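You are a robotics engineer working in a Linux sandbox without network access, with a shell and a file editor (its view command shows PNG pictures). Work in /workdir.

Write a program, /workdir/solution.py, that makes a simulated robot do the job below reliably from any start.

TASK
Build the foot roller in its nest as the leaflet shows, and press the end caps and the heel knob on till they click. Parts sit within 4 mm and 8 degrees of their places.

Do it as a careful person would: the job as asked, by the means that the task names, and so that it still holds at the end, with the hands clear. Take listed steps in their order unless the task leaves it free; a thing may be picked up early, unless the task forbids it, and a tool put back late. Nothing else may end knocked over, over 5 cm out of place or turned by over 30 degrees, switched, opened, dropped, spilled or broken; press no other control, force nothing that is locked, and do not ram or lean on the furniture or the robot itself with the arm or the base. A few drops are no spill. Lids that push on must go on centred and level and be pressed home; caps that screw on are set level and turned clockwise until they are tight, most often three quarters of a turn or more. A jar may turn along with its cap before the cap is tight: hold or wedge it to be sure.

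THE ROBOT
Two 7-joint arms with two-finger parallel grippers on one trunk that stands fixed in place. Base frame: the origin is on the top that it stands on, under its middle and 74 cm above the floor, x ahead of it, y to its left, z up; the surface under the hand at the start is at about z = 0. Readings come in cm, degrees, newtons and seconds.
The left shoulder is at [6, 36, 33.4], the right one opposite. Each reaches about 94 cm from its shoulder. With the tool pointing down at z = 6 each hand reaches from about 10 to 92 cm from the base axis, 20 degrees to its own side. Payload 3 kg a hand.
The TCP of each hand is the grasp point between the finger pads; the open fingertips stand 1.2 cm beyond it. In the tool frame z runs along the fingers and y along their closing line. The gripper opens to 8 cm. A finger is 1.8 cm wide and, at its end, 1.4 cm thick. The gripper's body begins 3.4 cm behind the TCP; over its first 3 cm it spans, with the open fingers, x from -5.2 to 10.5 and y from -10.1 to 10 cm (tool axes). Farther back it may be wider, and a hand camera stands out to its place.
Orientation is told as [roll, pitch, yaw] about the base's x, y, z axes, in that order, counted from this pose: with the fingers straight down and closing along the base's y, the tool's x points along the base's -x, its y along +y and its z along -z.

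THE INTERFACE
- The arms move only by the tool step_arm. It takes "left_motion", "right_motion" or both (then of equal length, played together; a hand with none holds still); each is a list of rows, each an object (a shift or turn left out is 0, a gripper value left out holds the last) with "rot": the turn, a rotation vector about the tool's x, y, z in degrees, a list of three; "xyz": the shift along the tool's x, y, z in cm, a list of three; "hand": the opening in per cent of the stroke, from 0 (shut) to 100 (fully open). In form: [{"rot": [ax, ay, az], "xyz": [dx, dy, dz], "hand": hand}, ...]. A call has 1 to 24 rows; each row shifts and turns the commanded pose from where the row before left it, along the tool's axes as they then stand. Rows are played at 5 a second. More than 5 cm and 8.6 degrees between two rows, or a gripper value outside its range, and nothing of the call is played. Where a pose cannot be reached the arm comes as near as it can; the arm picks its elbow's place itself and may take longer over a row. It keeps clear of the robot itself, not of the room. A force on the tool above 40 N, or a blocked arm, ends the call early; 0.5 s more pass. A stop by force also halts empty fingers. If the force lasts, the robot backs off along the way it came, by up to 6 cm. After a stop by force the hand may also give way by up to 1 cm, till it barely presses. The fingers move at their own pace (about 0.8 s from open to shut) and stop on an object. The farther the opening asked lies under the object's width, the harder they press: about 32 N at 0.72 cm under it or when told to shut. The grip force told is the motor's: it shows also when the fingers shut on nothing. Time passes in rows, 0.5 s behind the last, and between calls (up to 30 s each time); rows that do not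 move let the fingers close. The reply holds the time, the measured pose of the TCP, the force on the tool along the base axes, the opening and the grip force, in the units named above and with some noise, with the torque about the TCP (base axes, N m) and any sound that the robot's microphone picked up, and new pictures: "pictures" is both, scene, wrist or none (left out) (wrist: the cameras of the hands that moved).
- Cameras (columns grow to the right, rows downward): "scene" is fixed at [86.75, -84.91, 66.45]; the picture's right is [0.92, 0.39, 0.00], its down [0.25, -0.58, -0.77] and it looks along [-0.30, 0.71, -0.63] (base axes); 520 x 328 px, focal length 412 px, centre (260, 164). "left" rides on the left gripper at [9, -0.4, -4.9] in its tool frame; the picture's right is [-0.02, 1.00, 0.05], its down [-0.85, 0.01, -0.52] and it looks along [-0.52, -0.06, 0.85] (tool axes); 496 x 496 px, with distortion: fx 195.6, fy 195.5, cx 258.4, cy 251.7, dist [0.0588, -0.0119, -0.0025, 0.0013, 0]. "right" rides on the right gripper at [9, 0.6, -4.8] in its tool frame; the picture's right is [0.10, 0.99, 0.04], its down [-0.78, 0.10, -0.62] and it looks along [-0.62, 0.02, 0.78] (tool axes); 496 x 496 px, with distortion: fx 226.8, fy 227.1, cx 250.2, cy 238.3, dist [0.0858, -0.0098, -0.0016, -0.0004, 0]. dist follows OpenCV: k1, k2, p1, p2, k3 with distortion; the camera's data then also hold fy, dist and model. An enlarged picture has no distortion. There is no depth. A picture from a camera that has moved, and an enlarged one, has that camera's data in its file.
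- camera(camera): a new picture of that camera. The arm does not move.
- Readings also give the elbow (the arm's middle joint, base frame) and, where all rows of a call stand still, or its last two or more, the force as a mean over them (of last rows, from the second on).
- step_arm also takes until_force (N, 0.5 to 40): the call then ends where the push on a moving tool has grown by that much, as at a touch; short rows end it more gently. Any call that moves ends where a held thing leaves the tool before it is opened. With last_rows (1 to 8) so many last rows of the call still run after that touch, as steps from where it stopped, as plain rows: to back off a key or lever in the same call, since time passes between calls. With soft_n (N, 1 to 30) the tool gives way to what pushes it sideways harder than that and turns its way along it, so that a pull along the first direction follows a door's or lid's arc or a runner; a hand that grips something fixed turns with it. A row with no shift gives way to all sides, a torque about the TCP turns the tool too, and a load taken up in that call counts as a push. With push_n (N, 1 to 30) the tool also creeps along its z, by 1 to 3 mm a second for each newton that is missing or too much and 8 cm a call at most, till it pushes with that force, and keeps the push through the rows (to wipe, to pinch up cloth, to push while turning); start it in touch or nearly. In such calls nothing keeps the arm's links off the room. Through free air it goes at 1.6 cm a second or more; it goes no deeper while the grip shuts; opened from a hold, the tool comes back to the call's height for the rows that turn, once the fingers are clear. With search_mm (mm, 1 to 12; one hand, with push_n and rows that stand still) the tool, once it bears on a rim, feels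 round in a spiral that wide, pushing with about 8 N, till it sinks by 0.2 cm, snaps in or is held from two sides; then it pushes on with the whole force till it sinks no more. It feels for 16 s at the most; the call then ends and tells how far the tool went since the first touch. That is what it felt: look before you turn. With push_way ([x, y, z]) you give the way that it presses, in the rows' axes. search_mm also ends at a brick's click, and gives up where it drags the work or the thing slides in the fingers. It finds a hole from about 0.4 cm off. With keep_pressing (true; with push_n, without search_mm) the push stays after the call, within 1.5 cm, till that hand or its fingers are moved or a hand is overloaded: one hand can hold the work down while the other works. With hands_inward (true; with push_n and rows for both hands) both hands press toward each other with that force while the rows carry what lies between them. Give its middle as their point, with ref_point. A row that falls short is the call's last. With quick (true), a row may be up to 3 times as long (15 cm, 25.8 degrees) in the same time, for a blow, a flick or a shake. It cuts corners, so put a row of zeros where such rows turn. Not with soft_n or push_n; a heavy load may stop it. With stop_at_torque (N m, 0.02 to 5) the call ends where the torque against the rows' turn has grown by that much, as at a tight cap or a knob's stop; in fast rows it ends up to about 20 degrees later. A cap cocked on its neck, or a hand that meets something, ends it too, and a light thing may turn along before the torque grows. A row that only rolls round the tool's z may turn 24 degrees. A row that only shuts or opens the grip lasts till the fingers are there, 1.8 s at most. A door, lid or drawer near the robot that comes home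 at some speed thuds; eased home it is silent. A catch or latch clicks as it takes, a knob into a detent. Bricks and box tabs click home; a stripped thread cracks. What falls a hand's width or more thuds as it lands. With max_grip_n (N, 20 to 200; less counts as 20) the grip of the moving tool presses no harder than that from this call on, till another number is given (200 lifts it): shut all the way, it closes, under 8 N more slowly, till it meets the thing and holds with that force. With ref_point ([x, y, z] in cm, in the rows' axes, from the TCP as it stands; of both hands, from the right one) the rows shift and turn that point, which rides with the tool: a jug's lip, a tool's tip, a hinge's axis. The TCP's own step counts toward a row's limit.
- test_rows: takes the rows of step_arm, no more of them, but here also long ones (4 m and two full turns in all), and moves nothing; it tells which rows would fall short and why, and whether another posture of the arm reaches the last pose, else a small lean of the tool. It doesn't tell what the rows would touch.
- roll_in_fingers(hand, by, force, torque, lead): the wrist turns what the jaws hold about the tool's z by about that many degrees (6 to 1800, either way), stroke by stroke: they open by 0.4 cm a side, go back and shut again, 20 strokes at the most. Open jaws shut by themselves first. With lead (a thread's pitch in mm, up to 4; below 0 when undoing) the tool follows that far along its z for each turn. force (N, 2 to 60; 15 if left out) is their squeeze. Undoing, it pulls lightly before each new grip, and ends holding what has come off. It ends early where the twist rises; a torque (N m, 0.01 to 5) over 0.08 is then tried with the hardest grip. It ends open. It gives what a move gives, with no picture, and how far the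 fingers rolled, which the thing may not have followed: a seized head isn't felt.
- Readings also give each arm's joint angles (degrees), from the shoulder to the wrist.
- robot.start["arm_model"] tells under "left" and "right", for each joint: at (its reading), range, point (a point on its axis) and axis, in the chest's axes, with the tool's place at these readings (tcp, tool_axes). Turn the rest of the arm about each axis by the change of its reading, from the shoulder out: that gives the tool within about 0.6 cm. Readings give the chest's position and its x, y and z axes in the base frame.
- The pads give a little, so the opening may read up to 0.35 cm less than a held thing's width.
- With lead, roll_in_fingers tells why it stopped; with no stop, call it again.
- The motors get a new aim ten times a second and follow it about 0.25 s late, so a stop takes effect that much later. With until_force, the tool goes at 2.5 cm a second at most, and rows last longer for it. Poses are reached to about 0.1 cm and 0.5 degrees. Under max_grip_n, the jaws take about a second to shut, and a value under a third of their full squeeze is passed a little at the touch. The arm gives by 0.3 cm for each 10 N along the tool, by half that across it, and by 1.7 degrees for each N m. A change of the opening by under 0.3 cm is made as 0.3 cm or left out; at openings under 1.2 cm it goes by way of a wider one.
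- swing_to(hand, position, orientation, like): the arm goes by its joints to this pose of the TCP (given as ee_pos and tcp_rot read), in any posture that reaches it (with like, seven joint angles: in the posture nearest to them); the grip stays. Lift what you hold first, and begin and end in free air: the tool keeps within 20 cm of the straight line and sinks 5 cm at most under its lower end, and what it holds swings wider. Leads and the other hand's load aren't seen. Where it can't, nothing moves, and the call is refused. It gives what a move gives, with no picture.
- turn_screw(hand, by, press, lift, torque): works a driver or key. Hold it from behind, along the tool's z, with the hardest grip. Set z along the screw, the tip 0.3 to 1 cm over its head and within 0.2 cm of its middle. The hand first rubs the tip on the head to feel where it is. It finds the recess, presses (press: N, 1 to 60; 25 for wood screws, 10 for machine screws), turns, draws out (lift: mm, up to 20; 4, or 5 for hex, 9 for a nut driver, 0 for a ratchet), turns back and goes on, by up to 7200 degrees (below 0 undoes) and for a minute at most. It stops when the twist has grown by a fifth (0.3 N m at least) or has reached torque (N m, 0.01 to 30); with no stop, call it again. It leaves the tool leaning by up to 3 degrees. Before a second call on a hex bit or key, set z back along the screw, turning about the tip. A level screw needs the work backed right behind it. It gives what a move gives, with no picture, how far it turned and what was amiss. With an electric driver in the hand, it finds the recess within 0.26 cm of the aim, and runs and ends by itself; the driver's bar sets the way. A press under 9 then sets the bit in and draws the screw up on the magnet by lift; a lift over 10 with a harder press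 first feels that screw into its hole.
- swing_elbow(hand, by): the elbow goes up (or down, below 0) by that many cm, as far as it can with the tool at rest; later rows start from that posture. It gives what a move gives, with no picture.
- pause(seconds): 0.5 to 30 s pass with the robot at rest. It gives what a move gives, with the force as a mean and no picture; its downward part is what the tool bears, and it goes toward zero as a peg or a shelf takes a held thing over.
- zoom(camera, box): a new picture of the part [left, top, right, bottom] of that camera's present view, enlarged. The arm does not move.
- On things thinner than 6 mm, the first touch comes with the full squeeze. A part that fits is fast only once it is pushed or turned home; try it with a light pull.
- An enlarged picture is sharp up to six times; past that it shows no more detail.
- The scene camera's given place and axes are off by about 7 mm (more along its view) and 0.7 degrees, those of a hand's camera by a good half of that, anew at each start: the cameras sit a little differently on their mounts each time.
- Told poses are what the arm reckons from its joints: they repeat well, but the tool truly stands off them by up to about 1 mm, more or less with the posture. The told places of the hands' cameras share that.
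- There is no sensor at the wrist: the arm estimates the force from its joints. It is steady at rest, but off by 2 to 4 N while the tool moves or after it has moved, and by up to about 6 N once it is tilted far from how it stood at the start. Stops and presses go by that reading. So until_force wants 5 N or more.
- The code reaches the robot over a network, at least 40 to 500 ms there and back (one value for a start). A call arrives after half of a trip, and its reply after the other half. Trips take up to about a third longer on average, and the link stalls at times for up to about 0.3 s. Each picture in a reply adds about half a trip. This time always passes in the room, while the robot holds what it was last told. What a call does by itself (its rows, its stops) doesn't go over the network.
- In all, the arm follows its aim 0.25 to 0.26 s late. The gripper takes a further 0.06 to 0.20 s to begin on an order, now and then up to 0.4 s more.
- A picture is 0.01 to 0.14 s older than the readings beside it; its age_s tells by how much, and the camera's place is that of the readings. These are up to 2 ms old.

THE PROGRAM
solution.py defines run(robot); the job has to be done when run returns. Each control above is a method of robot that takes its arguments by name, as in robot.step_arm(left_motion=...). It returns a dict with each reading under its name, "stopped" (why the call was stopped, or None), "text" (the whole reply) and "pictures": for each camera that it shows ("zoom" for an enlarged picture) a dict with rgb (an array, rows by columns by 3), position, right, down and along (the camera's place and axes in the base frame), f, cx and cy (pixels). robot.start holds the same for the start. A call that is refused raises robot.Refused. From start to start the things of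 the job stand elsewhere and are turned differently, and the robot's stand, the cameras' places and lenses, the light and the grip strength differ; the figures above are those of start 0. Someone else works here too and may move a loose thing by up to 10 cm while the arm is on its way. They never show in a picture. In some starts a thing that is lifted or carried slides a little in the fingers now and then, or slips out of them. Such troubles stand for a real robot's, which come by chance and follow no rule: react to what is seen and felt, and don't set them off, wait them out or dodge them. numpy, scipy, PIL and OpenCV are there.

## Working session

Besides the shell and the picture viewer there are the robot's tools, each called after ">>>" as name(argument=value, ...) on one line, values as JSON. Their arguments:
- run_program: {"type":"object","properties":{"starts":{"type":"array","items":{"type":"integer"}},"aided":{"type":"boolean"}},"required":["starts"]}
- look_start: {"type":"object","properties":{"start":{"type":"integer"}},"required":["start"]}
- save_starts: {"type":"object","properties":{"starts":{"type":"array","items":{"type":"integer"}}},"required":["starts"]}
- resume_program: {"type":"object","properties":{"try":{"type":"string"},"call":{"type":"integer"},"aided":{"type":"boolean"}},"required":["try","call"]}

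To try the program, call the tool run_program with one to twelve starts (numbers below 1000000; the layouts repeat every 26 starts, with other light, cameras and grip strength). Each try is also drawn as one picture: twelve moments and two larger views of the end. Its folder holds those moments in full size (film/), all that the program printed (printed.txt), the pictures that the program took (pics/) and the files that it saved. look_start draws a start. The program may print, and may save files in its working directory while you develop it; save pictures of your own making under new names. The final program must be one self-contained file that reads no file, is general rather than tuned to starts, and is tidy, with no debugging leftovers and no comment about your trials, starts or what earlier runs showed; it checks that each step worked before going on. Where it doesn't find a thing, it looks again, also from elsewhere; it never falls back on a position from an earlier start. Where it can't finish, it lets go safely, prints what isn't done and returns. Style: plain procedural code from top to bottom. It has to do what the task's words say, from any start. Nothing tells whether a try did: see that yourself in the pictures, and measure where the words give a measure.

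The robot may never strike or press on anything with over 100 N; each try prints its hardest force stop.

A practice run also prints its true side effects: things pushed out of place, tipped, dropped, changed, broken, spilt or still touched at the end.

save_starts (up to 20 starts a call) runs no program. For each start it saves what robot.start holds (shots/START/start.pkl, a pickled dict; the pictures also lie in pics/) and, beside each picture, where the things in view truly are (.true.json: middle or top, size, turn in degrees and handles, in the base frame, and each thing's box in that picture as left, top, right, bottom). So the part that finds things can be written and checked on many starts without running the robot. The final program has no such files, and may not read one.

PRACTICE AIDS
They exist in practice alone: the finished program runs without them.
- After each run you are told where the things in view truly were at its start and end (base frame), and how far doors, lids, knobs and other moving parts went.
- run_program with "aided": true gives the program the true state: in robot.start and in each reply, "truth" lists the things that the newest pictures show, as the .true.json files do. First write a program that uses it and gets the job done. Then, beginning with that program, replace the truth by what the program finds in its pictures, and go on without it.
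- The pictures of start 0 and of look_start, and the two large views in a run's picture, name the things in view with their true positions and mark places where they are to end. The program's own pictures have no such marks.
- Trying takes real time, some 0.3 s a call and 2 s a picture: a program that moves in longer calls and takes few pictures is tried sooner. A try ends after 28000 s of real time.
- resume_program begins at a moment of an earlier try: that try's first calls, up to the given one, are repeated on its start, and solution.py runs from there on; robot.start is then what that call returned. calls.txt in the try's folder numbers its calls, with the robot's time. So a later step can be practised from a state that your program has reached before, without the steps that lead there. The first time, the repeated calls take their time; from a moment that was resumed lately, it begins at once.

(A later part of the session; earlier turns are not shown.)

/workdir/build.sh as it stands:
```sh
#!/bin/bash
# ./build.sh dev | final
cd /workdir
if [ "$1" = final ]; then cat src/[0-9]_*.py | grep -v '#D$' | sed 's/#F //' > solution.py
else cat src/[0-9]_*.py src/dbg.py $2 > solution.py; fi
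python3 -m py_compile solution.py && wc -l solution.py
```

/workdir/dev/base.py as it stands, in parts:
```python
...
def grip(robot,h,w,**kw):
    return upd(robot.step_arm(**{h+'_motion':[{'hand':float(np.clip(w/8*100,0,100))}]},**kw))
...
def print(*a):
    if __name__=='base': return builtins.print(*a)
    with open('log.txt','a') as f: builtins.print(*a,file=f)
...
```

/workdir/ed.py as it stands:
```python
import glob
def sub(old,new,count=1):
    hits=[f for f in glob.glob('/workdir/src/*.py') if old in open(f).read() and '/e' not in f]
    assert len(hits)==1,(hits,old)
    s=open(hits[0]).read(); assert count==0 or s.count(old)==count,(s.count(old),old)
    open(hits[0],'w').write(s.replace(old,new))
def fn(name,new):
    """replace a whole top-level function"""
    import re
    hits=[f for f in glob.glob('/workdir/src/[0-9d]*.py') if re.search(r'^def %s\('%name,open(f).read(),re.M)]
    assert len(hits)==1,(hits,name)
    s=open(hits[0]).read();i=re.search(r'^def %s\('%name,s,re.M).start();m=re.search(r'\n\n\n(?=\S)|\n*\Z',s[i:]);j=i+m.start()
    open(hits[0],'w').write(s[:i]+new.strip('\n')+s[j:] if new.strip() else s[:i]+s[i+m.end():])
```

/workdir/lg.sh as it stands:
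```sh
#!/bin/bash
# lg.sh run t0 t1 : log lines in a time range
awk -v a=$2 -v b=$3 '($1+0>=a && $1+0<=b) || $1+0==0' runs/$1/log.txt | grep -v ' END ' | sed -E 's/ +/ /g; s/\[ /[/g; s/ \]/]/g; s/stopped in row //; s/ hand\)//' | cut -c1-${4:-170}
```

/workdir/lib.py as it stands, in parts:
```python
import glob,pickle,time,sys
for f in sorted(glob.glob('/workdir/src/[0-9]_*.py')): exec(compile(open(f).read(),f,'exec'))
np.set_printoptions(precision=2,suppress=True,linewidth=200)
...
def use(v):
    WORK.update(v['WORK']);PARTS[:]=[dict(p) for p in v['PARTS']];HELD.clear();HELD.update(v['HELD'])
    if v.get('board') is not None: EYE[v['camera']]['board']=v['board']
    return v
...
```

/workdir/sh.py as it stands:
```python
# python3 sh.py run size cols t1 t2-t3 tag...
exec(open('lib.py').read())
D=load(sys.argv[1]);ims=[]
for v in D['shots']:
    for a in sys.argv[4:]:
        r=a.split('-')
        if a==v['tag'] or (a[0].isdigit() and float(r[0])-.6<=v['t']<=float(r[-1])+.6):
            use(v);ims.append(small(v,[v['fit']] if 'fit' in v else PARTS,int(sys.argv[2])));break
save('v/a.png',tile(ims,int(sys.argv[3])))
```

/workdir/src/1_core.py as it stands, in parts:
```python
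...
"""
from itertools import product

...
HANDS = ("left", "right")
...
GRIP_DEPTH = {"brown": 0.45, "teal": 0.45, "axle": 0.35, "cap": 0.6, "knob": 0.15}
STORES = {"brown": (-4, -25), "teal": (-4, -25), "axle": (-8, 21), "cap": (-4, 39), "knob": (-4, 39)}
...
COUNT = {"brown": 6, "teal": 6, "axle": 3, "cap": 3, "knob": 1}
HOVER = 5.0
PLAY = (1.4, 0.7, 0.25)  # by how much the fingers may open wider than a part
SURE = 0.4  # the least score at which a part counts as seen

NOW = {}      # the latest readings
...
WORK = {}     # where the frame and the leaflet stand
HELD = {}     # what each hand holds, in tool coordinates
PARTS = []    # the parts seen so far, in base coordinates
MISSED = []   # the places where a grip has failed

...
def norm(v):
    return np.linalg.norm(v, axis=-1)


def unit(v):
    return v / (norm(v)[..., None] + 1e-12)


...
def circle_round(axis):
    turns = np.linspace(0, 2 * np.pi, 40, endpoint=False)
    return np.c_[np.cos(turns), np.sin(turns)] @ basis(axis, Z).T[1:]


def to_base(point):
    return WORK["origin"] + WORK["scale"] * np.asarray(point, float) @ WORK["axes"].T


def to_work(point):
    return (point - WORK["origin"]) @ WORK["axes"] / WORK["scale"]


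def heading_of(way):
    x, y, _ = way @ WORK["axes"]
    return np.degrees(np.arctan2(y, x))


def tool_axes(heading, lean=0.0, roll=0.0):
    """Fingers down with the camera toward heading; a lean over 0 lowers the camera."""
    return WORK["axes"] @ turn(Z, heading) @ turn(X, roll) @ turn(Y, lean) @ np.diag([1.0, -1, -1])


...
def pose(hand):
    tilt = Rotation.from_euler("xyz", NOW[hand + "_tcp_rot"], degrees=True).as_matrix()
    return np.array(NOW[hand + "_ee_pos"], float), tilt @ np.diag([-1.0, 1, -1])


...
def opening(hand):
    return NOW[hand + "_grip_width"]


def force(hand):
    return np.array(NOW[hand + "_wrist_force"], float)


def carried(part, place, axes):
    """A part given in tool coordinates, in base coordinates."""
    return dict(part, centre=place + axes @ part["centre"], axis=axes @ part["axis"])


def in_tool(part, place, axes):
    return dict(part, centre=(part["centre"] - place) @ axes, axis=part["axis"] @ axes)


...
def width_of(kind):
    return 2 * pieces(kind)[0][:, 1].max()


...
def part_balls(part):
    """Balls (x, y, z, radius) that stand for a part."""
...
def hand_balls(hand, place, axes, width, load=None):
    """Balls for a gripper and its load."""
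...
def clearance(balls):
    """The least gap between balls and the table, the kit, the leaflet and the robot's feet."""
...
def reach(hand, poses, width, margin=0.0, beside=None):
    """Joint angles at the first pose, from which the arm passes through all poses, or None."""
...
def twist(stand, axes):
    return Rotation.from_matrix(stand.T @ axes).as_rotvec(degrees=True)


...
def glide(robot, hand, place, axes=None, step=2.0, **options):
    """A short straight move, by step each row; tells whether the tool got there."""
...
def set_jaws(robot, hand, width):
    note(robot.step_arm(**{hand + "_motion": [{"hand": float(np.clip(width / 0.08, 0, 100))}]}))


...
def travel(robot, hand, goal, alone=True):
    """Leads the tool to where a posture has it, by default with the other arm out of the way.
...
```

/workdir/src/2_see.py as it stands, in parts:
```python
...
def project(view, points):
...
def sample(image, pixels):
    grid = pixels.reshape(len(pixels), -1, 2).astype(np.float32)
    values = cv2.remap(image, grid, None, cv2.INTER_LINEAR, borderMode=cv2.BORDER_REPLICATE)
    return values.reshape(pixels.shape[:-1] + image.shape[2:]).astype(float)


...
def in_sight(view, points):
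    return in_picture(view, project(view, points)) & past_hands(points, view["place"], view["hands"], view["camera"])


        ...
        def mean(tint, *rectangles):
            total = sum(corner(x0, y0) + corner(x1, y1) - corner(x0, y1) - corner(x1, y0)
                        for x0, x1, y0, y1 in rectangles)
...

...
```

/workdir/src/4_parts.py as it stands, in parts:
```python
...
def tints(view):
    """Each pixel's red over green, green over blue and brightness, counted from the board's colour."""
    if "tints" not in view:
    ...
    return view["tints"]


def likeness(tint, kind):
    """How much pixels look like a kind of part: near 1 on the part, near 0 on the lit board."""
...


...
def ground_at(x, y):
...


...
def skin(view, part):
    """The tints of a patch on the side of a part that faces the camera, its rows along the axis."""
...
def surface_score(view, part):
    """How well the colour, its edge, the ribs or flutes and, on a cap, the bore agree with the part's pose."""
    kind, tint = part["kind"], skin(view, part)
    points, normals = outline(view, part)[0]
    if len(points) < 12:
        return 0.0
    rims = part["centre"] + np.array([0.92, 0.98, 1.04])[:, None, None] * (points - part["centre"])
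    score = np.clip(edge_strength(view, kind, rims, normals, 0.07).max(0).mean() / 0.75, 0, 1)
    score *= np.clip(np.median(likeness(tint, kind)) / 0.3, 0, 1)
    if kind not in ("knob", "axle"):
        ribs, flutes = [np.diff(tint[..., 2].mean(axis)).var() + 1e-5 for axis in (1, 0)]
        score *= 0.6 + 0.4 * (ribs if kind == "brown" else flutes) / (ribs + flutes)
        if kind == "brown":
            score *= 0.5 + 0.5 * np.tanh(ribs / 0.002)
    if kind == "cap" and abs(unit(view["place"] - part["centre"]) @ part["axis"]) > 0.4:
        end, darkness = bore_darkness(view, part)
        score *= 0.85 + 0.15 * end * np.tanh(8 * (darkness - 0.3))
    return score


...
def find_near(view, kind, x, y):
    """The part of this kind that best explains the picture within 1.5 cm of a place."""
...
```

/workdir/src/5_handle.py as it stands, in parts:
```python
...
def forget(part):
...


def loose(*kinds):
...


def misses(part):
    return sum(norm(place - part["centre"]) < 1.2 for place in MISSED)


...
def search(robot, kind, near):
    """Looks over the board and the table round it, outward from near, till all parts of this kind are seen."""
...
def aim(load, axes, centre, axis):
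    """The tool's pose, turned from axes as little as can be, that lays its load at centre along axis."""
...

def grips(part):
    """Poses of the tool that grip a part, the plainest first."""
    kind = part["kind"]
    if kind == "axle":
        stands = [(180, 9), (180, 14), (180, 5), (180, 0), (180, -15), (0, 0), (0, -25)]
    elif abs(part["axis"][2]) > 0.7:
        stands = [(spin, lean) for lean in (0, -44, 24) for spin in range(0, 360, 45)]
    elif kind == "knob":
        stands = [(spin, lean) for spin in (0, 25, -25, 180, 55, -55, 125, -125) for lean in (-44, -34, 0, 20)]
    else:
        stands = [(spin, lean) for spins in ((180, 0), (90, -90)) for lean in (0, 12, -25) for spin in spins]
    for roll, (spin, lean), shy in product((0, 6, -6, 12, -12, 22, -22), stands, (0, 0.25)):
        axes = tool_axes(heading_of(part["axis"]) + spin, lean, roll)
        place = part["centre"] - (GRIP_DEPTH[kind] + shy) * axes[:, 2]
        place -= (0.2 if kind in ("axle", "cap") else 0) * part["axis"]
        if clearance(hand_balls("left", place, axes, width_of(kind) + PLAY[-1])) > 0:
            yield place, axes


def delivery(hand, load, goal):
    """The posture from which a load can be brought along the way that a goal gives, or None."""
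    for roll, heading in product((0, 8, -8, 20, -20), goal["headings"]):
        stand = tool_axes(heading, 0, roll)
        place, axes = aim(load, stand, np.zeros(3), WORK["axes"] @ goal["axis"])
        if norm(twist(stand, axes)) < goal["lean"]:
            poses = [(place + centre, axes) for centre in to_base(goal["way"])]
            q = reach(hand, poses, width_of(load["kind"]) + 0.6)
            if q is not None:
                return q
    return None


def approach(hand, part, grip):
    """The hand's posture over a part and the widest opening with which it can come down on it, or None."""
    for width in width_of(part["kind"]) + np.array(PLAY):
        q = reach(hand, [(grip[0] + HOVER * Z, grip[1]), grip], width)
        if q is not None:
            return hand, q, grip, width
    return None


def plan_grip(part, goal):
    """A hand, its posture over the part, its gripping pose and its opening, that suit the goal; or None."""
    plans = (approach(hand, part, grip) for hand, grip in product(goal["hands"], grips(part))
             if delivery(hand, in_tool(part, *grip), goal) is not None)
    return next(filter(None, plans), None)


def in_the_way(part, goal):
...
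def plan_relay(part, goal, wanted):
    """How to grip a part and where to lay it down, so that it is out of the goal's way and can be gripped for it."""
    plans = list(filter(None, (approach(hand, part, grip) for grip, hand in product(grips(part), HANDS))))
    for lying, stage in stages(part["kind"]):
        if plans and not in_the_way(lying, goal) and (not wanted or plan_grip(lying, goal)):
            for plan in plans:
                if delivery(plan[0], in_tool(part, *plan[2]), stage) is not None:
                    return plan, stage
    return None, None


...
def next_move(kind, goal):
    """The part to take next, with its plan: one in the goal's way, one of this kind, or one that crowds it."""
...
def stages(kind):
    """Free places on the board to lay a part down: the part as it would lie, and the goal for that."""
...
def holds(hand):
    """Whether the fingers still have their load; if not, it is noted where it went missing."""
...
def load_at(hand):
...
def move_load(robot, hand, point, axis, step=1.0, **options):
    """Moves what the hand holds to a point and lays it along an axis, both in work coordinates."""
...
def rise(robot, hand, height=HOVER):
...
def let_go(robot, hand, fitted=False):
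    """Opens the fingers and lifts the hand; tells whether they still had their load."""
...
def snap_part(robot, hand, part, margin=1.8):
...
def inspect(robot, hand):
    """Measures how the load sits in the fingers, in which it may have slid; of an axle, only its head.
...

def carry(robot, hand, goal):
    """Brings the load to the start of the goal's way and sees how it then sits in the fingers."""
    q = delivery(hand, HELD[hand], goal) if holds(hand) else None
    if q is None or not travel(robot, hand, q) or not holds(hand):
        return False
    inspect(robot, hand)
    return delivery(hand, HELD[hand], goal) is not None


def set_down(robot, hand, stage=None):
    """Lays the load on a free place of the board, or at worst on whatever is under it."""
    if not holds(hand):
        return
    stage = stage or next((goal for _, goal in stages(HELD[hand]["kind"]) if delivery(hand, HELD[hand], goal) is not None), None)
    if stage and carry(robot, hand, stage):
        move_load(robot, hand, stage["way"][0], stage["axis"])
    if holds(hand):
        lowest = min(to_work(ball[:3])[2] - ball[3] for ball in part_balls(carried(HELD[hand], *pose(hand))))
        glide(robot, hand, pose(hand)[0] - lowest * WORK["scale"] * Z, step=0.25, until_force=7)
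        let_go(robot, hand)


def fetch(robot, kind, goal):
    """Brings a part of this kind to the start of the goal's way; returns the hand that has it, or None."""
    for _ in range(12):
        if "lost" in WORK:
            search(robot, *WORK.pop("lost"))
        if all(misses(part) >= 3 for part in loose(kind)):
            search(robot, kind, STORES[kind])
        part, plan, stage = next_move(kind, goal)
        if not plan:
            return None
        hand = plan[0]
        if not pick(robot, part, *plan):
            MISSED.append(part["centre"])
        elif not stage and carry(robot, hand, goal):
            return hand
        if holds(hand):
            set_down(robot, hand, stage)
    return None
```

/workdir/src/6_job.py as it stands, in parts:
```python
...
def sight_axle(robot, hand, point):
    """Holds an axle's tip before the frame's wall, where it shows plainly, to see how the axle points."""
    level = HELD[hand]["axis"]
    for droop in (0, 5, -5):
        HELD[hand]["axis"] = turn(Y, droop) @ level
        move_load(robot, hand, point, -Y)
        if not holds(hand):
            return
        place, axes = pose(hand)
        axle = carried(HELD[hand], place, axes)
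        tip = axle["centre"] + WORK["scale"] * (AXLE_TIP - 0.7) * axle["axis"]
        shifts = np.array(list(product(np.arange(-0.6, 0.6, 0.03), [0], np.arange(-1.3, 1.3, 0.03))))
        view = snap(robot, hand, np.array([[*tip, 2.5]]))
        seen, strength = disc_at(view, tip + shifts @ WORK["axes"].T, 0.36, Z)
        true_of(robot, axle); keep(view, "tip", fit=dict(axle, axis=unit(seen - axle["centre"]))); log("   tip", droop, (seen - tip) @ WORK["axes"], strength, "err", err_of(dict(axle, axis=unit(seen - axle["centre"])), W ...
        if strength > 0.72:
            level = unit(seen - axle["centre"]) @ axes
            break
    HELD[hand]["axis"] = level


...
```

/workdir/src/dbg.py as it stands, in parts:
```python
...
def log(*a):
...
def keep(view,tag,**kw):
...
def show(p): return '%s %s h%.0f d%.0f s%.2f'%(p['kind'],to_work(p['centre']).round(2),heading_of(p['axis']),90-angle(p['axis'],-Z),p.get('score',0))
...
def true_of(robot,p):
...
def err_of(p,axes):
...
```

View /workdir/v/a.png

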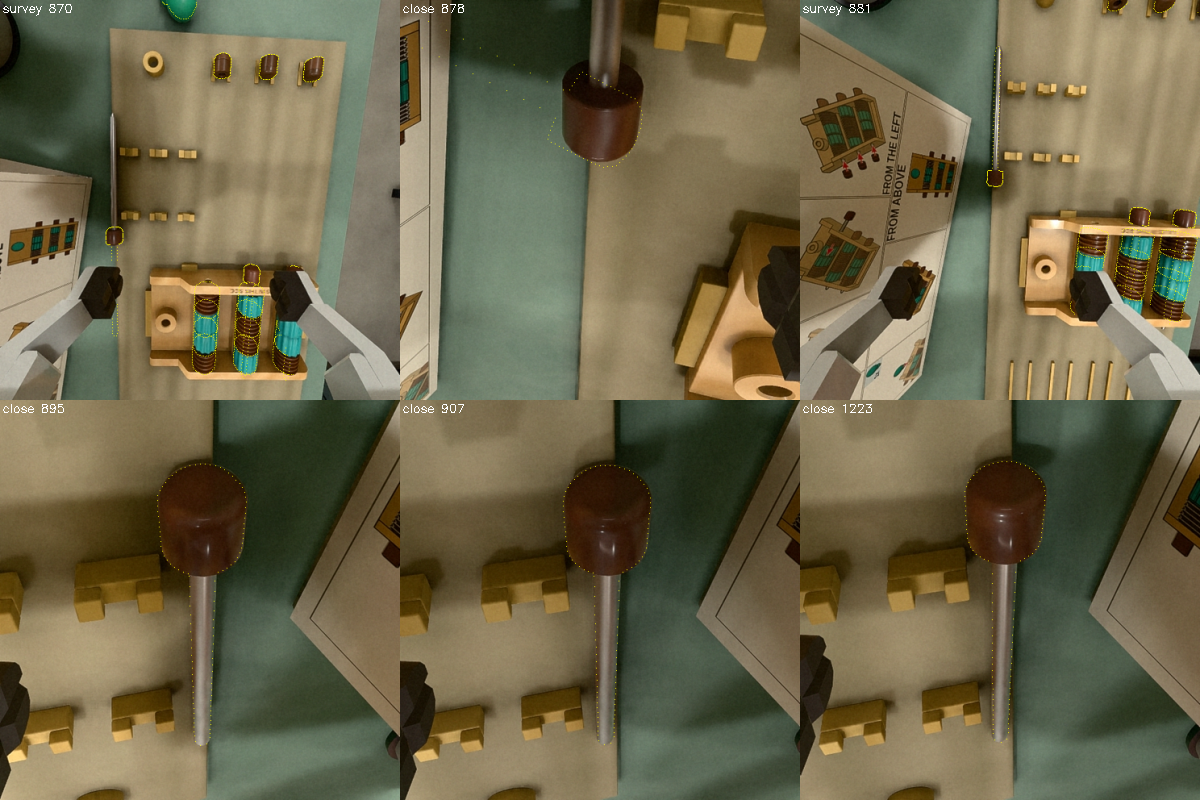

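```bash
cd /workdir && cat > e_tmp.py <<'EOF'
from ed import *
fn('disc_at','''
def disc_at(view, centres, radius):
    """The centre of a steel disc whose upper half borders on the frame's wood, and how much less warm it is."""
    ring = circle_round(unit(centres.mean(0) - view["place"]))
    ring = radius * WORK["scale"] * ring[ring[:, 2] > -0.3]
    core, inner, outer, beyond = [sample(tints(view), project(view, centres[:, None] + size * ring)) @ [1, 1, 0]
                                  for size in (0.3, 0.8, 1.2, 1.5)]
    plain = (beyond - core).min(1) * in_sight(view, centres)
    best = (np.tanh(4 * (outer - inner)).mean(1) + np.tanh(10 * plain)).argmax()
    return centres[best], plain[best]
''')
sub("0.36, Z)\n","0.36)\n")
sub("if strength > 0.72:","if strength > 0.15:")
sub('''for place in MISSED)''','''for place, _ in MISSED)''')
sub('''MISSED = []   # the places where a grip has failed''','''MISSED = []   # the grips that have failed: the part's place and the tool's axes''')
fn('grips','''
def grips(part):
    """Poses of the tool that grip a part and have not failed on it, the plainest first, each with its opening."""
    kind = part["kind"]
    if kind == "axle":
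        stands = [(180, 9), (180, 14), (180, 5), (180, 0), (180, -15), (0, 0), (0, -25)]
    elif abs(part["axis"][2]) > 0.7:
        stands = [(spin, lean) for lean in (0, -44, 24) for spin in range(0, 360, 45)]
    elif kind == "knob":
        stands = [(spin, lean) for spin in (0, 25, -25, 180, 155, -155) for lean in (-44, -34, 0, 20, -18)]
    else:
        stands = [(spin, lean) for spins in ((180, 0), (90, -90)) for lean in (0, 12, -25) for spin in spins]
    failed = [axes for place, axes in MISSED if norm(place - part["centre"]) < 1.2]
    for plays, roll, (spin, lean) in product(((1.4, 0.7), (0.25,)), (0, 6, -6, 12, -12, 22, -22), stands):
        axes = tool_axes(heading_of(part["axis"]) + spin, lean, roll)
        if sum(norm(twist(axes, other)) < 8 for other in failed) > 1:
            continue
        for shy, play in product((0, 0.2, 0.4), plays):
            place = part["centre"] - (GRIP_DEPTH[kind] + shy) * axes[:, 2]
            place -= (0.2 if kind in ("axle", "cap") else 0) * part["axis"]
            if clearance(hand_balls("left", place, axes, width_of(kind) + play)) > 0.08:
                yield (place, axes), width_of(kind) + play
                break
''')
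fn('delivery','''
def delivery(hand, load, goal, slack=0.0):
    """The posture from which a load can be brought along the way that a goal gives, or None."""
    for roll, heading in product((0, 8, -8, 20, -20), goal["headings"]):
        stand = tool_axes(heading, 0, roll)
        place, axes = aim(load, stand, np.zeros(3), WORK["axes"] @ goal["axis"])
        if norm(twist(stand, axes)) < goal["lean"] + 20 * slack:
            poses = [(place + centre, axes) for centre in to_base(goal["way"])]
            q = reach(hand, poses, width_of(load["kind"]) + 0.6, -slack)
            if q is not None:
                return q
    return None
''')
fn('approach','''
def approach(hand, grip, width):
    """A plan: the hand, the posture from which it comes down to a grip, the grip and the opening; or None."""
    q = reach(hand, [(grip[0] + HOVER * Z, grip[1]), grip], width)
    return None if q is None else (hand, q, grip, width)
''')
fn('plan_grip','''
def plan_grip(part, goal):
    """A plan to grip a part so that it can be brought to the goal, or None."""
    plans = (approach(hand, grip, width) for hand in goal["hands"] for grip, width in grips(part)
             if delivery(hand, in_tool(part, *grip), goal) is not None)
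    return next(filter(None, plans), None)
''')
sub("(approach(hand, part, grip) for grip, hand in product(grips(part), HANDS))","(approach(hand, *grip) for grip, hand in product(grips(part), HANDS))")
fn('pick','''
def look_close(robot, hand, part):
    """Measures a part from close by; tells whether it is still there."""
    x, y, _ = to_work(part["centre"])
    set_jaws(robot, hand, 8)
    view = snap_part(robot, hand, part)
    seen = find_near(view, part["kind"], x, y)
    keep(view, "close", guess=dict(part), fit=seen, true=true_of(robot, part)); log("  close", hand, show(seen), "err", err_of(seen, WORK["axes"])) #D
    if seen["score"] < SURE + (0.1 if misses(part) == 0 else -0.1):
        forget(part)
        WORK["lost"] = part["kind"], (x, y)
        return False
    part.update(seen)
    return True


def take(robot, hand, part, place, axes, width):
    """Comes down on a part, shuts the fingers and lifts it; tells whether they have it."""
    kind = part["kind"]
    set_jaws(robot, hand, width)
    if glide(robot, hand, place + 3.2 * Z, axes, until_force=10):
        if not glide(robot, hand, place, step=0.4, until_force=10):
            glide(robot, hand, pose(hand)[0] + 0.1 * Z)
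    if norm(pose(hand)[0] - place) < 0.55:
        set_jaws(robot, hand, 0)
        log("  grip", opening(hand), width_of(kind), NOW[hand + "_finger_force"], force(hand), pose(hand)[0] - place) #D
        if abs(opening(hand) - width_of(kind)) < 0.2 * width_of(kind):
            forget(part)
            load = HELD[hand] = in_tool(part, *pose(hand))
            load["centre"][1] = 0
            if kind != "knob":
                load["axis"] = unit(load["axis"] * (Y if abs(load["axis"][1]) > 0.7 else X + Z))
        else:
            set_jaws(robot, hand, width)
    else: log("  blocked", (pose(hand)[0] - place) @ WORK["axes"]) #D
    rise(robot, hand)
    return hand in HELD


def pick(robot, part, hand, q, grip, width):
    """Goes to a part and takes it, if it still lies as the plan supposed; tells whether the hand has it."""
    load = in_tool(part, *grip)
    if travel(robot, hand, q) and look_close(robot, hand, part):
        place, axes = aim(load, grip[1], part["centre"], part["axis"])
        if norm(place - grip[0]) > 0.8 or norm(twist(grip[1], axes)) > 12:
            return False
        if take(robot, hand, part, place, axes, width):
            return True
    MISSED.append((part["centre"], grip[1]))
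    return False
''')
fn('carry','''
def carry(robot, hand, goal):
    """Brings the load to the start of the goal's way and sees how it then sits in the fingers."""
    def posture():
        found = (delivery(hand, HELD[hand], goal, slack) for slack in (0, SLACK))
        return next((q for q in found if q is not None), None)

    q = posture() if holds(hand) else None
    if q is None or not travel(robot, hand, q) or not holds(hand):
        return False
    inspect(robot, hand)
    return holds(hand) and posture() is not None
''')
fn('set_down','''
def set_down(robot, hand, stage=None):
    """Lays the load on the stage or another free place of the board, or at worst on whatever is under it."""
    if not holds(hand):
        return
    goals = chain([stage] if stage else [], (goal for _, goal in stages(HELD[hand]["kind"])))
    usable = (goal for goal in goals if holds(hand) and delivery(hand, HELD[hand], goal, SLACK) is not None)
    for goal in islice(usable, 4):
        if carry(robot, hand, goal):
            move_load(robot, hand, goal["way"][0], goal["axis"])
            break
    if holds(hand):
        balls = part_balls(carried(HELD[hand], *pose(hand)))
        height = (to_work(balls[:, :3])[:, 2] - balls[:, 3]).min() - ground_at(*load_at(hand)[:2])
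        glide(robot, hand, pose(hand)[0] - height * WORK["scale"] * Z, step=0.25, until_force=7)
        let_go(robot, hand)
''')
fn('fetch','''
def fetch(robot, kind, goal):
    """Brings a part of this kind to the start of the goal's way; returns the hand that has it, or None."""
    searched = False
    for _ in range(12):
        if "lost" in WORK:
            search(robot, *WORK.pop("lost"))
        if not searched and all(misses(part) >= GIVE_UP for part in loose(kind)):
            search(robot, kind, STORES[kind])
            searched = True
        part, plan, stage = next_move(kind, goal)
        if not plan:
            return None
        hand = plan[0]
        if pick(robot, part, *plan) and not stage and carry(robot, hand, goal):
            return hand
        set_down(robot, hand, stage)
    return None
''')
import re,glob
for f in glob.glob('/workdir/src/[0-9]_*.py'):
    s=open(f).read();s=re.sub(r'misses\((\w+)\) < 3',r'misses(\1) < GIVE_UP',s);open(f,'w').write(s)
sub('''PLAY = (1.4, 0.7, 0.25)  # by how much the fingers may open wider than a part
''','''SLACK = 0.25  # how much closer to things than planned a load may be brought, once it is held
GIVE_UP = 4   # after so many failed grips, a thing is no longer counted as a part
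''')
sub("SURE = 0.4  #","SURE = 0.4    #")
sub("HOVER = 5.0\n","HOVER = 5.0   # the height from which a hand comes down\n")
sub("from itertools import product","from itertools import chain, islice, product")
EOF
python3 e_tmp.py; rm e_tmp.py; ./build.sh dev; python3 dev/t_plan.py; cat src/e9.py
```

```text
1708 solution.py
78 yaw 2 | a l0 j-28 | a l9 j23 | a l9 j17 | k[-11  35] l44 | c r0 | c r0 | c r12
79 yaw 1 | a l10 j25 | a l0 j25 | a l9 j24 | k[-9 45] l44 | c r0 | c r0 j-29 | c r0 j-28
80 yaw 55 | t r12 | a l14 | a l9 | a l14 | k[-15  46] r34 S 14s | c r0 | c r0 | c r0
81 yaw 41 | a l14 | a l9 | a l9 | k[-11  42] l44 | c r0 | c r0 | c r0
83 yaw 4 | b r22 | a l9 | a l9 j15 | a l9 j21 | k[-15  46] l44 | c r6 | c r6 j-16 | c l0 S | c r0
84 yaw -2 | a l9 j24 | a l14 j26 | a l9 j18 | k[-16  39] l35 S 5s | c r0 j29 | c l0 S | c r12 j16 | c[-13  36] None
85 yaw -44 | b l0 j-13 | b l0 | b l0 | b l0 | t r12 | t r12 | t r13 | t r13 | a l9 | a l9 | a l9 | k[ 0 42] l44 | c l0 S | c l0 S | c l0 S | c l25 S
86 yaw 4 | a l0 j27 | a l9 j15 | a l9 | k[-12  38] l34 | c r0 j-20 | c r6 j-29 | c r0
87 yaw -57 | b l0 | b l0 | b l12 | b l0 | b l0 | b r12 | t r12 | t l0 | t r12 | t r12 | t l0 | a l9 | a l5 | a l9 | k[-12  37] l44 | c l0 S | c l25 S | c l0 S
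88 yaw 51 | a l5 | a l5 | a l9 | k[-14  44] r44 S 8s | c r0 | c r0 | c r0
def build(robot):
    if not measure_frame(robot):
        return "the frame was not found"
    survey(robot, ("axle",), STORES["axle"])
    survey(robot, ("knob", "cap"), STORES["cap"])
    for p in PARTS: log("   ", show(p)) #D
    if not place_knob(robot):
        return "the knob"
OFFSET=np.array([.25,.25,0])
```

```bash
cd /workdir && cat > e_tmp.py <<'EOF'
from ed import *
s=open('src/5_handle.py').read()
i=s.index('    for plays, roll, (spin, lean) in product(');j=s.index('\n\n\ndef delivery')
s=s[:i]+'''    rolls = (0, 6, -6, 12, -12, 22, -22)
    for plays, roll, (spin, lean), shy in product(((1.4, 0.7), (0.25,)), rolls, stands, (0, 0.3)):
        axes = tool_axes(heading_of(part["axis"]) + spin, lean, roll)
        place = part["centre"] - (GRIP_DEPTH[kind] + shy) * axes[:, 2]
        place -= (0.2 if kind in ("axle", "cap") else 0) * part["axis"]
        widths = [width for width in width_of(kind) + plays if clearance(hand_balls("left", place, axes, width)) > 0.08]
        if widths and sum(norm(twist(axes, other)) < 8 for other in failed) < 2:
            yield (place, axes), widths[0]'''+s[j:]
open('src/5_handle.py','w').write(s)
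EOF
python3 e_tmp.py; rm e_tmp.py; sed -i '/^OFFSET/d' src/e9.py; ./build.sh dev src/e9.py; python3 dev/t_plan.py | sed -E 's/\| [btc][^|]*//g'
```

```text
1714 solution.py
78 yaw 2 | a l0 j-28 | a l9 j23 | a l9 j17 | k[-11  35] l44 
79 yaw 1 | a l10 j26 | a l0 j25 | a l9 j24 | k[-9 45] l44 
80 yaw 55 | a l9 | a l9 | a l9 | k[-15  46] r20 S 12s 
81 yaw 41 | a l14 | a l9 | a l9 | k[-11  42] l44 
83 yaw 4 | a l9 | a l9 j15 | a l9 j21 | k[-15  46] l44 
84 yaw -2 | a l9 j24 | a l14 j26 | a l9 j18 | k[-16  39] r23 S 4s 
85 yaw -44 | a l9 | a l9 | a l9 | k[ 0 42] l34 j14 
86 yaw 4 | a l0 j27 | a l9 j15 | a l9 | k[-12  38] l34 
87 yaw -57 | a l9 | a l5 | a l9 | k[-12  37] l44 
88 yaw 51 | a l5 | a l5 | a l9 | k[-14  44] r44 S 10s 
```

>>> run_program(starts=[2,10], aided=true)

```text
start 2: the program ran to its end; ended at 287 s after 148 calls; force stops 0; side effects: none; picture: runs/026_start2/film.png
truly, at the start (base frame, cm): ribbed brown roller middle [78.9, -8.0, 2.4], turned 55.0 degrees; fluted teal roller middle [79.8, -16.4, 2.4], turned -125.0 degrees; fluted teal roller middle [71.5, -18.5, 2.4], turned -125.0 degrees; ribbed brown roller middle [74.3, -4.8, 2.4], turned 55.0 degrees; roller axle middle [33.8, 5.4, 1.9], turned -125.0 degrees; fluted teal roller middle [82.3, -10.3, 2.4], turned 51.0 degrees; ribbed brown roller middle [75.1, -13.3, 2.4], turned 55.0 degrees; ribbed brown roller middle [65.7, -14.6, 2.4], turned 52.0 degrees; fluted teal roller middle [70.6, -10.1, 2.4], turned 55.0 degrees; roller axle middle [31.7, 2.4, 1.9], turned -125.0 degrees; ribbed brown roller middle [76.1, -21.7, 2.4], turned -125.0 degrees; fluted teal roller middle [72.3, -27.0, 2.4], turned -125.0 degrees; fluted teal roller middle [68.6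, -24.5, 2.4], turned 51.0 degrees; ribbed brown roller middle [63.1, -20.7, 2.4], turned 55.0 degrees; roller axle middle [29.6, -0.7, 1.9], turned -125.0 degrees; axle end cap middle [31.0, 25.7, 1.7], turned 55.0 degrees
truly, at the end (base frame, cm): ribbed brown roller middle [78.9, -8.0, 2.4], turned 55.0 degrees; fluted teal roller middle [79.8, -16.4, 2.4], turned -125.0 degrees; fluted teal roller middle [71.5, -18.5, 2.4], turned -125.0 degrees; ribbed brown roller middle [74.3, -4.8, 2.4], turned 55.0 degrees; roller axle middle [33.8, 5.4, 1.9], turned -125.0 degrees; fluted teal roller middle [82.3, -10.3, 2.4], turned 51.0 degrees; ribbed brown roller middle [75.1, -13.3, 2.4], turned 55.0 degrees; ribbed brown roller middle [65.7, -14.6, 2.4], turned 52.0 degrees; fluted teal roller middle [70.6, -10.1, 2.4], turned 55.0 degrees; roller axle middle [31.7, 2.4, 1.9], turned -125.0 degrees; ribbed brown roller middle [76.1, -21.7, 2.4], turned -125.0 degrees; fluted teal roller middle [72.3, -27.0, 2.4], turned -125.0 degrees; fluted teal roller middle [68.6, -24.5, 2.4], turned 51.0 degrees; ribbed brown roller middle [63.1, -20.7, 2.4], turned 55.0 degrees; roller axle middle [29.6, -0.7, 1.9], turned -125.0 degrees; axle end cap middle [31.0, 25.7, 1.7], turned 55.0 degrees
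The foot roller is built.

start 10: the program ran to its end; ended at 346 s after 179 calls; force stops 0; side effects: none; picture: runs/026_start10/film.png
truly, at the start (base frame, cm): ribbed brown roller middle [78.9, -14.5, 1.7], turned -128.0 degrees; fluted teal roller middle [60.6, -26.1, 1.8], turned -129.0 degrees; fluted teal roller middle [69.1, -15.5, 1.8], turned 55.0 degrees; ribbed brown roller middle [73.4, -10.2, 1.7], turned 51.0 degrees; roller axle middle [31.4, 3.4, 1.3], turned -129.0 degrees; fluted teal roller middle [73.8, -19.1, 1.8], turned -129.0 degrees; ribbed brown roller middle [77.5, -22.2, 1.8], turned -127.0 degrees; ribbed brown roller middle [69.6, -33.6, 1.7], turned 51.0 degrees; fluted teal roller middle [64.9, -20.7, 1.8], turned -129.0 degrees; roller axle middle [29.0, 0.3, 1.3], turned -129.0 degrees; ribbed brown roller middle [69.3, -24.6, 1.7], turned 51.0 degrees; fluted teal roller middle [74.0, -28.1, 1.8], turned -129.0 degrees; fluted teal roller middle [65.0, -29.9, 1.7], turned 51.0 degrees; ribbed brown roller middle [82.5, -17.6, 1.7], turned 51.0 degrees; roller axle middle [26.5, -2.8, 1.3], turned 51.0 degrees; axle end cap middle [29.8, 24.8, 1.1], turned -129.0 degrees
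truly, at the end (base frame, cm): ribbed brown roller middle [78.9, -14.5, 1.7], turned -128.0 degrees; fluted teal roller middle [60.6, -26.1, 1.8], turned -129.0 degrees; fluted teal roller middle [69.1, -15.5, 1.7], turned 55.0 degrees; ribbed brown roller middle [73.4, -10.2, 1.7], turned 51.0 degrees; roller axle middle [31.4, 3.4, 1.3], turned -129.0 degrees; fluted teal roller middle [73.8, -19.1, 1.8], turned -129.0 degrees; ribbed brown roller middle [77.5, -22.2, 1.8], turned -127.0 degrees; ribbed brown roller middle [69.6, -33.6, 1.7], turned 51.0 degrees; fluted teal roller middle [64.9, -20.7, 1.8], turned -129.0 degrees; roller axle middle [29.0, 0.3, 1.3], turned -129.0 degrees; ribbed brown roller middle [69.3, -24.6, 1.7], turned 51.0 degrees; fluted teal roller middle [74.0, -28.1, 1.8], turned -129.0 degrees; fluted teal roller middle [65.0, -29.9, 1.7], turned 51.0 degrees; ribbed brown roller middle [82.5, -17.6, 1.7], turned 51.0 degrees; roller axle middle [26.5, -2.8, 1.3], turned 51.0 degrees; axle end cap middle [29.8, 24.8, 1.1], turned -128.0 degrees
The foot roller is built.
```

```bash
cd /workdir && for r in 2 10; do ./lg.sh 026_start$r 130 400 150 | grep -v "press [0-9]" | grep -v "^ *[0-9.]* \(axle\|cap\) "; done; cat > odd.sh <<'EOF'
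#!/bin/bash
# odd.sh run : the unusual lines of a run's log
for r in "$@"; do echo "== $r snaps $(grep -c 'snap' runs/$r/log.txt) grips $(grep -c '  grip' runs/$r/log.txt) closes $(grep -c '  close ' runs/$r/log.txt) lowered $(grep -c 'lowered' runs/$r/log.txt) pushed $(grep -c pushed runs/$r/log.txt) surveys $(grep -c survey runs/$r/log.txt) F $(grep -m1 '  grip' runs/$r/log.txt | awk '{print $5}')"
python3 - runs/$r/log.txt <<'PY'
import sys,re
for l in open(sys.argv[1]):
    l=re.sub(r'\[ ','[',re.sub(r' +',' ',l.strip()));w=l.split()
    if len(w)<2: continue
    nums=lambda k:[float(x) for x in re.findall(r'\[([^\]]*)\]',l)[k].replace(',',' ').split()]
    k=w[1]
    if k in('press','grip','END','survey','let','closed','back','fetch','axle','cap','knob','glide','slipped','cpu'): continue
    if k=='!!' and ('touch' in l or 'snap' in l or 'it sank' in l): continue
    if k=='refit' and float(w[2])>.85 and max(map(abs,nums(0)))<.25: continue
    if k=='lowered' and nums(0)[2]<3.2: continue
    if k=='review' and '[]' in l: continue
    if k=='posture' and float(w[-1])>1: continue
    if k=='close' and float(re.search(r' s([\d.]+)',l)[1])>.55: continue
    if k=='inspect' and float(w[3])>.4 and max(map(abs,nums(0)))<.3 and max(map(abs,nums(1)))<6 and ('None' in l or max(map(abs,nums(2)[:3]))<.3): continue
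    if k=='tip' and w[2]=='0' and max(map(abs,nums(0)))<.35 and float(l.split('] ')[1].split()[0])>.15: continue
    if k=='pushed' and nums(1)[1]<8.5: continue
    if k=='frame' and float(w[2])>.9: continue
    if k=='on' and abs(nums(0)[2])>.8: continue
    print(l[:170])
PY
done
EOF
chmod +x odd.sh; ./odd.sh 025_start27
```

```text
 147.4 close right knob [-14.57 45.48 1.31] h-45 d14 s0.96 err None
 155.5 grip 3.32 3.35 41.0 [-0.7 -1.4 1.2] [-0.01 0.04 -0.06]
 171.4 inspect knob 0.91 [-0.12 -0.05 0.38] [-0.8 2.3 2.1] guess err None 3.32
 177.6 !! 20 (right: touch 
 179.1 let go knob [1.96 14.93 1.92] h90 d14 s0.91
 180.9 fetch knob [1.96 14.93 1.92] h90 d14 s0.91 ('left', [26, 27, 1, 121, 16, 64, 5], [-0.31, 0.47, -0.82], 4.75) None 0.31
 198.2 close left knob [2.28 14.98 1.92] h94 d13 s0.93 err None
 206.1 grip 3.28 3.35 41.2 [0.9 1.5 0.8] [0.02 0.02 0.03]
 219.9 inspect knob 0.95 [0.13 -0.02 0.12] [1.4 -6.6 2.4] guess err None 3.28
 224.0 !! 9 (left: touch 
 224.0 on rim [0.01 0.02 1.15]
 231.2 !! 3 (left: it sank and bears again, or is held from two sides; the commanded pose is now the measured one snap
 232.8 slipped on [0.05 -0.09 0.01] [1.51 2.03 1.]
 235.9 let go knob [-11.76 -0.09 4.81] h-142 d90 s0.95
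 286.8 posture left [-44. -28. 0. 150. 0. 58. -45.] [-26. -30. -17. 150. -10. 59. -37.] [0.07 -0.08 0.35] 12.04
 286.8 cpu 36.34
 161.5 close right knob [-13.7 43.88 1.17] h-43 d13 s0.96 err None
 169.8 grip 3.53 3.52 33.2 [0.5 0.7 0.2] [-0.02 -0. 0.04]
 186.4 inspect knob 0.95 [-0.02 -0.04 0.26] [-0.4 1.5 3.7] guess err None 3.53
 193.8 let go knob [1.88 14.92 1.93] h90 d14 s0.95
 195.6 fetch knob [1.88 14.92 1.93] h90 d14 s0.95 ('left', [37, 30, 0, 117, -1, 67, -1], [0.0, 0.56, -0.83], 4.92) None 0.01
 215.1 close left knob [2.21 14.94 1.86] h93 d13 s0.93 err None
 222.1 !! 9 (left: touch 
 224.7 grip 3.53 3.52 33.4 [1.5 0.4 -0.4] [0.08 -0.07 0.27]
 238.7 inspect knob 0.96 [-0.17 0.04 0.16] [5. -1.1 -5.2] guess err None 3.53
 248.5 inspect knob 0.94 [0.01 -0. 0.02] [-0.7 -0.1 0.8] guess err None 3.53
 255.8 let go knob [2.07 15.09 1.88] h90 d14 s0.94
 257.4 fetch knob [2.07 15.09 1.88] h90 d14 s0.94 ('left', [37, 29, 0, 118, -1, 67, -1], [-0.0, 0.56, -0.83], 4.92) None 0.01
 260.2 close left knob [2.02 14.87 1.91] h89 d13 s0.94 err None
 268.1 grip 3.53 3.52 33.2 [-1.3 -0.2 0.1] [-0.02 0.03 0.06]
 281.4 inspect knob 0.96 [-0.01 -0.01 0.03] [-0.4 -0.2 0.3] guess err None 3.53
 285.6 !! 9 (left: touch 
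 285.6 on rim [0.04 -0.04 1.11]
 290.3 !! 3 (left: it sank and bears again, or is held from two sides; the commanded pose is now the measured one snap
 291.9 slipped on [0.07 -0.12 -0.08] [-0.74 -2.91 -1.4]
 295.1 let go knob [-11.74 -0.11 4.73] h15 d90 s0.96
 346.4 cpu 43.21
== 025_start27 snaps 4 grips 19 closes 20 lowered 12 pushed 3 surveys 12 F 38.5
220.7 inspect teal 0.02 [-0.14 0.03 -0.07] [-0. -0. 3.3] guess err [-0.01 0. 0.07 -1.7 90. ] 3.23
258.5 inspect teal 0.0 [-0.09 -0.01 -0.03] [0.1 -0. 3.3] guess err [-0.14 -0.01 -0.01 -0.7 90. ] 3.22
427.4 inspect teal 0.0 [-0.09 -0.01 0.02] [0.1 -0. 3.6] guess err [-0.16 0.07 -0.03 -1.6 90. ] 3.23
554.2 inspect teal 0.0 [-0.01 0.03 -0.14] [0. 0. 1.8] guess err [-0.14 -0.03 0.08 5.2 90. ] 3.19
715.9 inspect teal 0.0 [-0.04 -0.01 -0.14] [0.1 0. 2.9] guess err [-0.18 0.02 0.15 -3.3 90. ] 3.21
754.9 inspect teal 0.0 [-0.06 -0.02 -0.07] [0.2 -0. 3.6] guess err [-0.17 -0.01 0.11 10.2 89. ] 3.19
```

```bash
cd /workdir && cat > /tmp/t.py <<'EOF'
exec(open('/workdir/lib.py').read())
for r in ('024_start0','025_start9','025_start2','025_start3','025_start27','022_start1'):
    D=load(r);o={}
    for v in D['shots']:
        if v['tag'] in('held','close'):
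            use(v);p=v['fit'];t=skin(v,p);o.setdefault((p['kind'],v['tag']),[]).append(np.median(likeness(t,p['kind'])))
    print(r,' | '.join('%s %s %.2f-%.2f'%(*k,min(x),max(x)) for k,x in sorted(o.items())))
EOF
python3 /tmp/t.py; rm -f v/a.png; python3 sh.py 025_start27 260 5 125-260
```

```text
024_start0 axle close 0.88-0.94 | axle held 0.34-0.99 | brown close 1.36-1.46 | brown held 1.06-1.16 | cap close 0.74-0.93 | cap held 0.50-1.06 | knob close 1.19-1.20 | knob held 2.51-2.51 | teal close 1.08-1.25 | teal held 0.18-0.59
025_start9 axle close 0.54-0.55 | brown close 0.78-1.87 | brown held 0.78-1.02 | cap close 0.50-1.26 | cap held 0.27-1.77 | knob close 1.39-1.39 | knob held 2.48-2.48 | teal close 0.79-2.00 | teal held -0.10-0.88
025_start2 axle close 1.15-1.29 | brown close 1.36-1.44 | brown held 0.94-1.18 | cap close 0.87-1.05 | cap held 0.19-1.33 | knob close 0.93-1.46 | teal close 0.87-1.64 | teal held -0.26--0.05
025_start3 axle close 1.13-1.44 | brown close 1.53-1.84 | brown held 1.11-1.23 | cap close 0.70-0.98 | cap held 0.43-0.90 | knob close 1.59-1.59 | knob held 1.82-1.82 | teal close 1.39-2.01 | teal held -0.07-0.12
025_start27 axle close 0.91-0.97 | brown close 1.15-1.29 | brown held 0.99-1.02 | cap close 0.67-0.82 | cap held 0.22-0.69 | knob close 0.93-0.93 | knob held 1.60-1.60 | teal close 0.98-1.11 | teal held -0.14-0.01
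022_start1 axle close 0.61-0.73 | axle held 0.21-1.28 | brown close 1.43-1.69 | brown held 1.10-1.29 | cap close 0.69-0.90 | cap held 0.53-0.78 | knob close 0.83-0.86 | knob held 0.82-1.66 | teal close 0.91-1.12 | teal held 0.12-0.55
```

View /workdir/v/a.png

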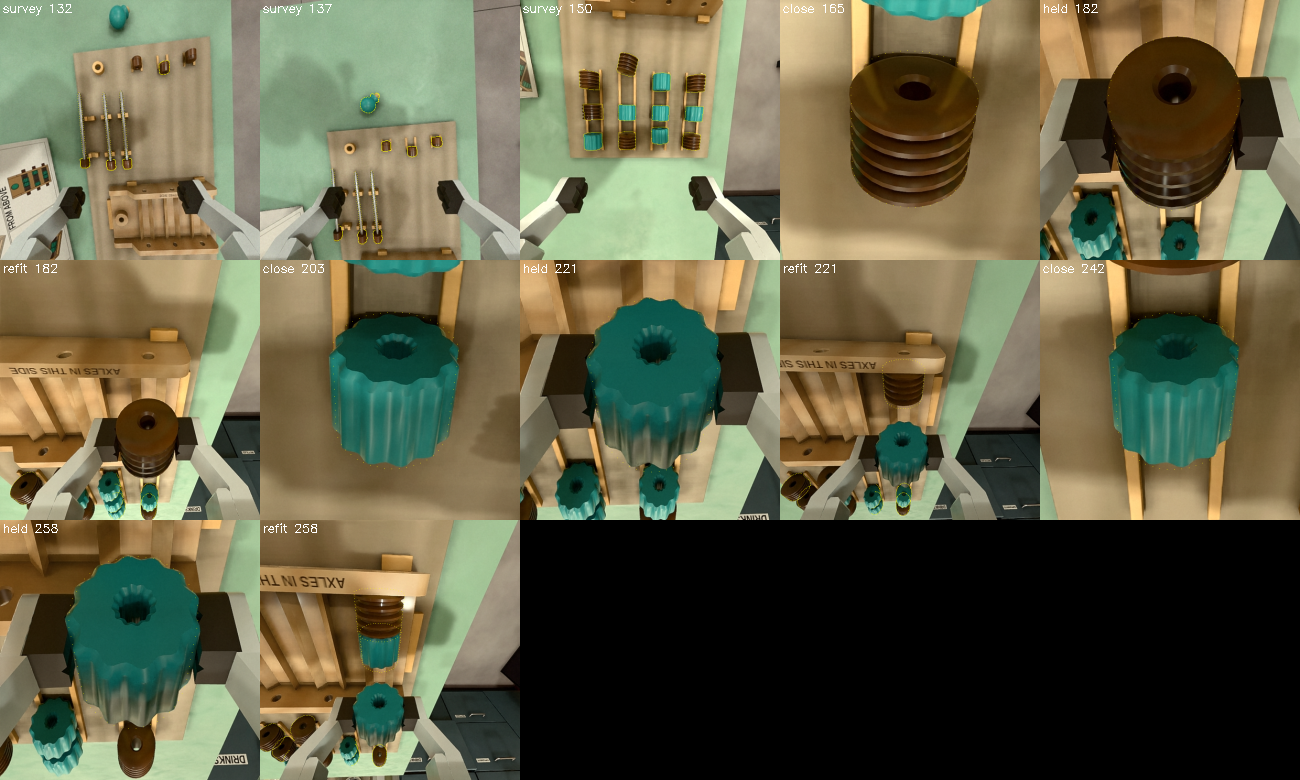

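```bash
cd /workdir && python3 dev/t_find.py > /tmp/before.txt 2>&1; cat > e_tmp.py <<'EOF'
from ed import *
sub('''    score *= np.clip(np.median(likeness(tint, kind)) / 0.3, 0, 1)
''','''    inside = sample(tints(view), project(view, (points + part["centre"]) / 2))
    score *= np.clip(np.median(likeness(inside, kind)) / 0.3, 0, 1)
''')
EOF
python3 e_tmp.py; rm e_tmp.py; python3 dev/t_find.py > /tmp/after.txt 2>&1; cut -c1-330 /tmp/before.txt | tail -12; echo; cut -c1-330 /tmp/after.txt | tail -12
```

```text
80 | 3a82 | 3a87 | 1k92 3c91 | 1k91 3c93 | 6b52 6t85 | 6b60 6t83
81 | 2a78 a85! | 2a71 a85! c89? | 1k95 3c86 | 1k96 3c84 | 6b55 6t79 | 6b61 6t79
83 | 3a75 | 3a79 | 1k92 3c89 | 1k91 3c90 | 5b73 6t88 b47? | 6b74 6t87
84 | 3a73 | 3a43 | 1k91 3c92 | 1k91 3c91 | 4b50 6t78 b56! | 6b47 6t76
85 | 3a61 | 3a55 | 1k88 3c67 | 1k89 3c84 | 5b47 6t85 | 4b43 6t74 b60! b49!
86 | 3a68 | 3a78 | 1k88 3c71 | 1k85 3c63 | 6b60 6t81 | 6b54 6t79
87 | 3a68 | 3a72 | 1k83 3c88 | 1k81 3c91 | 6b69 6t81 | 6b50 6t73
88 | 2a80 a78! | 2a85 a75! | 1k88 4c81 | 1k90 4c81 | 6b64 6t81 | 6b59 6t79
brown [-0.    0.   -0.01  0.14] [0.12 0.22 0.08 4.78]
teal [-0.01  0.01 -0.06  0.08] [0.13 0.08 0.1  2.44]
axle [-0.06 -0.01 -0.04  0.37] [0.14 0.11 0.14 1.24]
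cap [-0.01  0.04  0.04 -0.13] [0.08 0.08 0.09 1.75]

80 | 3a82 | 3a87 | 1k92 3c91 | 1k91 3c93 | 6b52 6t85 | 6b60 6t83
81 | 2a78 a85! | 2a71 a85! c89? | 1k95 3c86 | 1k96 3c84 | 6b55 6t79 | 6b61 6t79
83 | 3a75 | 3a79 | 1k92 4c89 | 1k91 4c86 | 5b73 6t88 b47? | 6b74 6t87
84 | 3a73 | 3a52 | 1k91 3c92 | 1k91 3c91 | 4b50 6t78 b56! | 6b47 6t76
85 | 3a61 | 3a56 | 1k88 3c67 | 1k89 3c84 | 5b47 6t85 | 4b43 6t74 b60! b49!
86 | 3a68 | 3a78 | 1k88 3c71 | 1k85 3c63 | 6b60 6t81 | 6b54 6t79
87 | 3a68 | 3a72 | 1k83 3c88 | 1k81 3c91 | 6b69 6t81 | 6b50 6t73
88 | 2a80 a78! | 2a85 a75! | 1k88 4c81 | 1k90 4c81 | 6b64 6t81 | 6b59 6t79
brown [-0.    0.   -0.01  0.14] [0.12 0.22 0.08 4.78]
teal [-0.01  0.01 -0.06  0.08] [0.13 0.08 0.1  2.44]
axle [-0.06 -0.01 -0.04  0.37] [0.14 0.11 0.14 1.24]
cap [-0.01  0.04  0.04 -0.13] [0.08 0.08 0.09 1.75]
```

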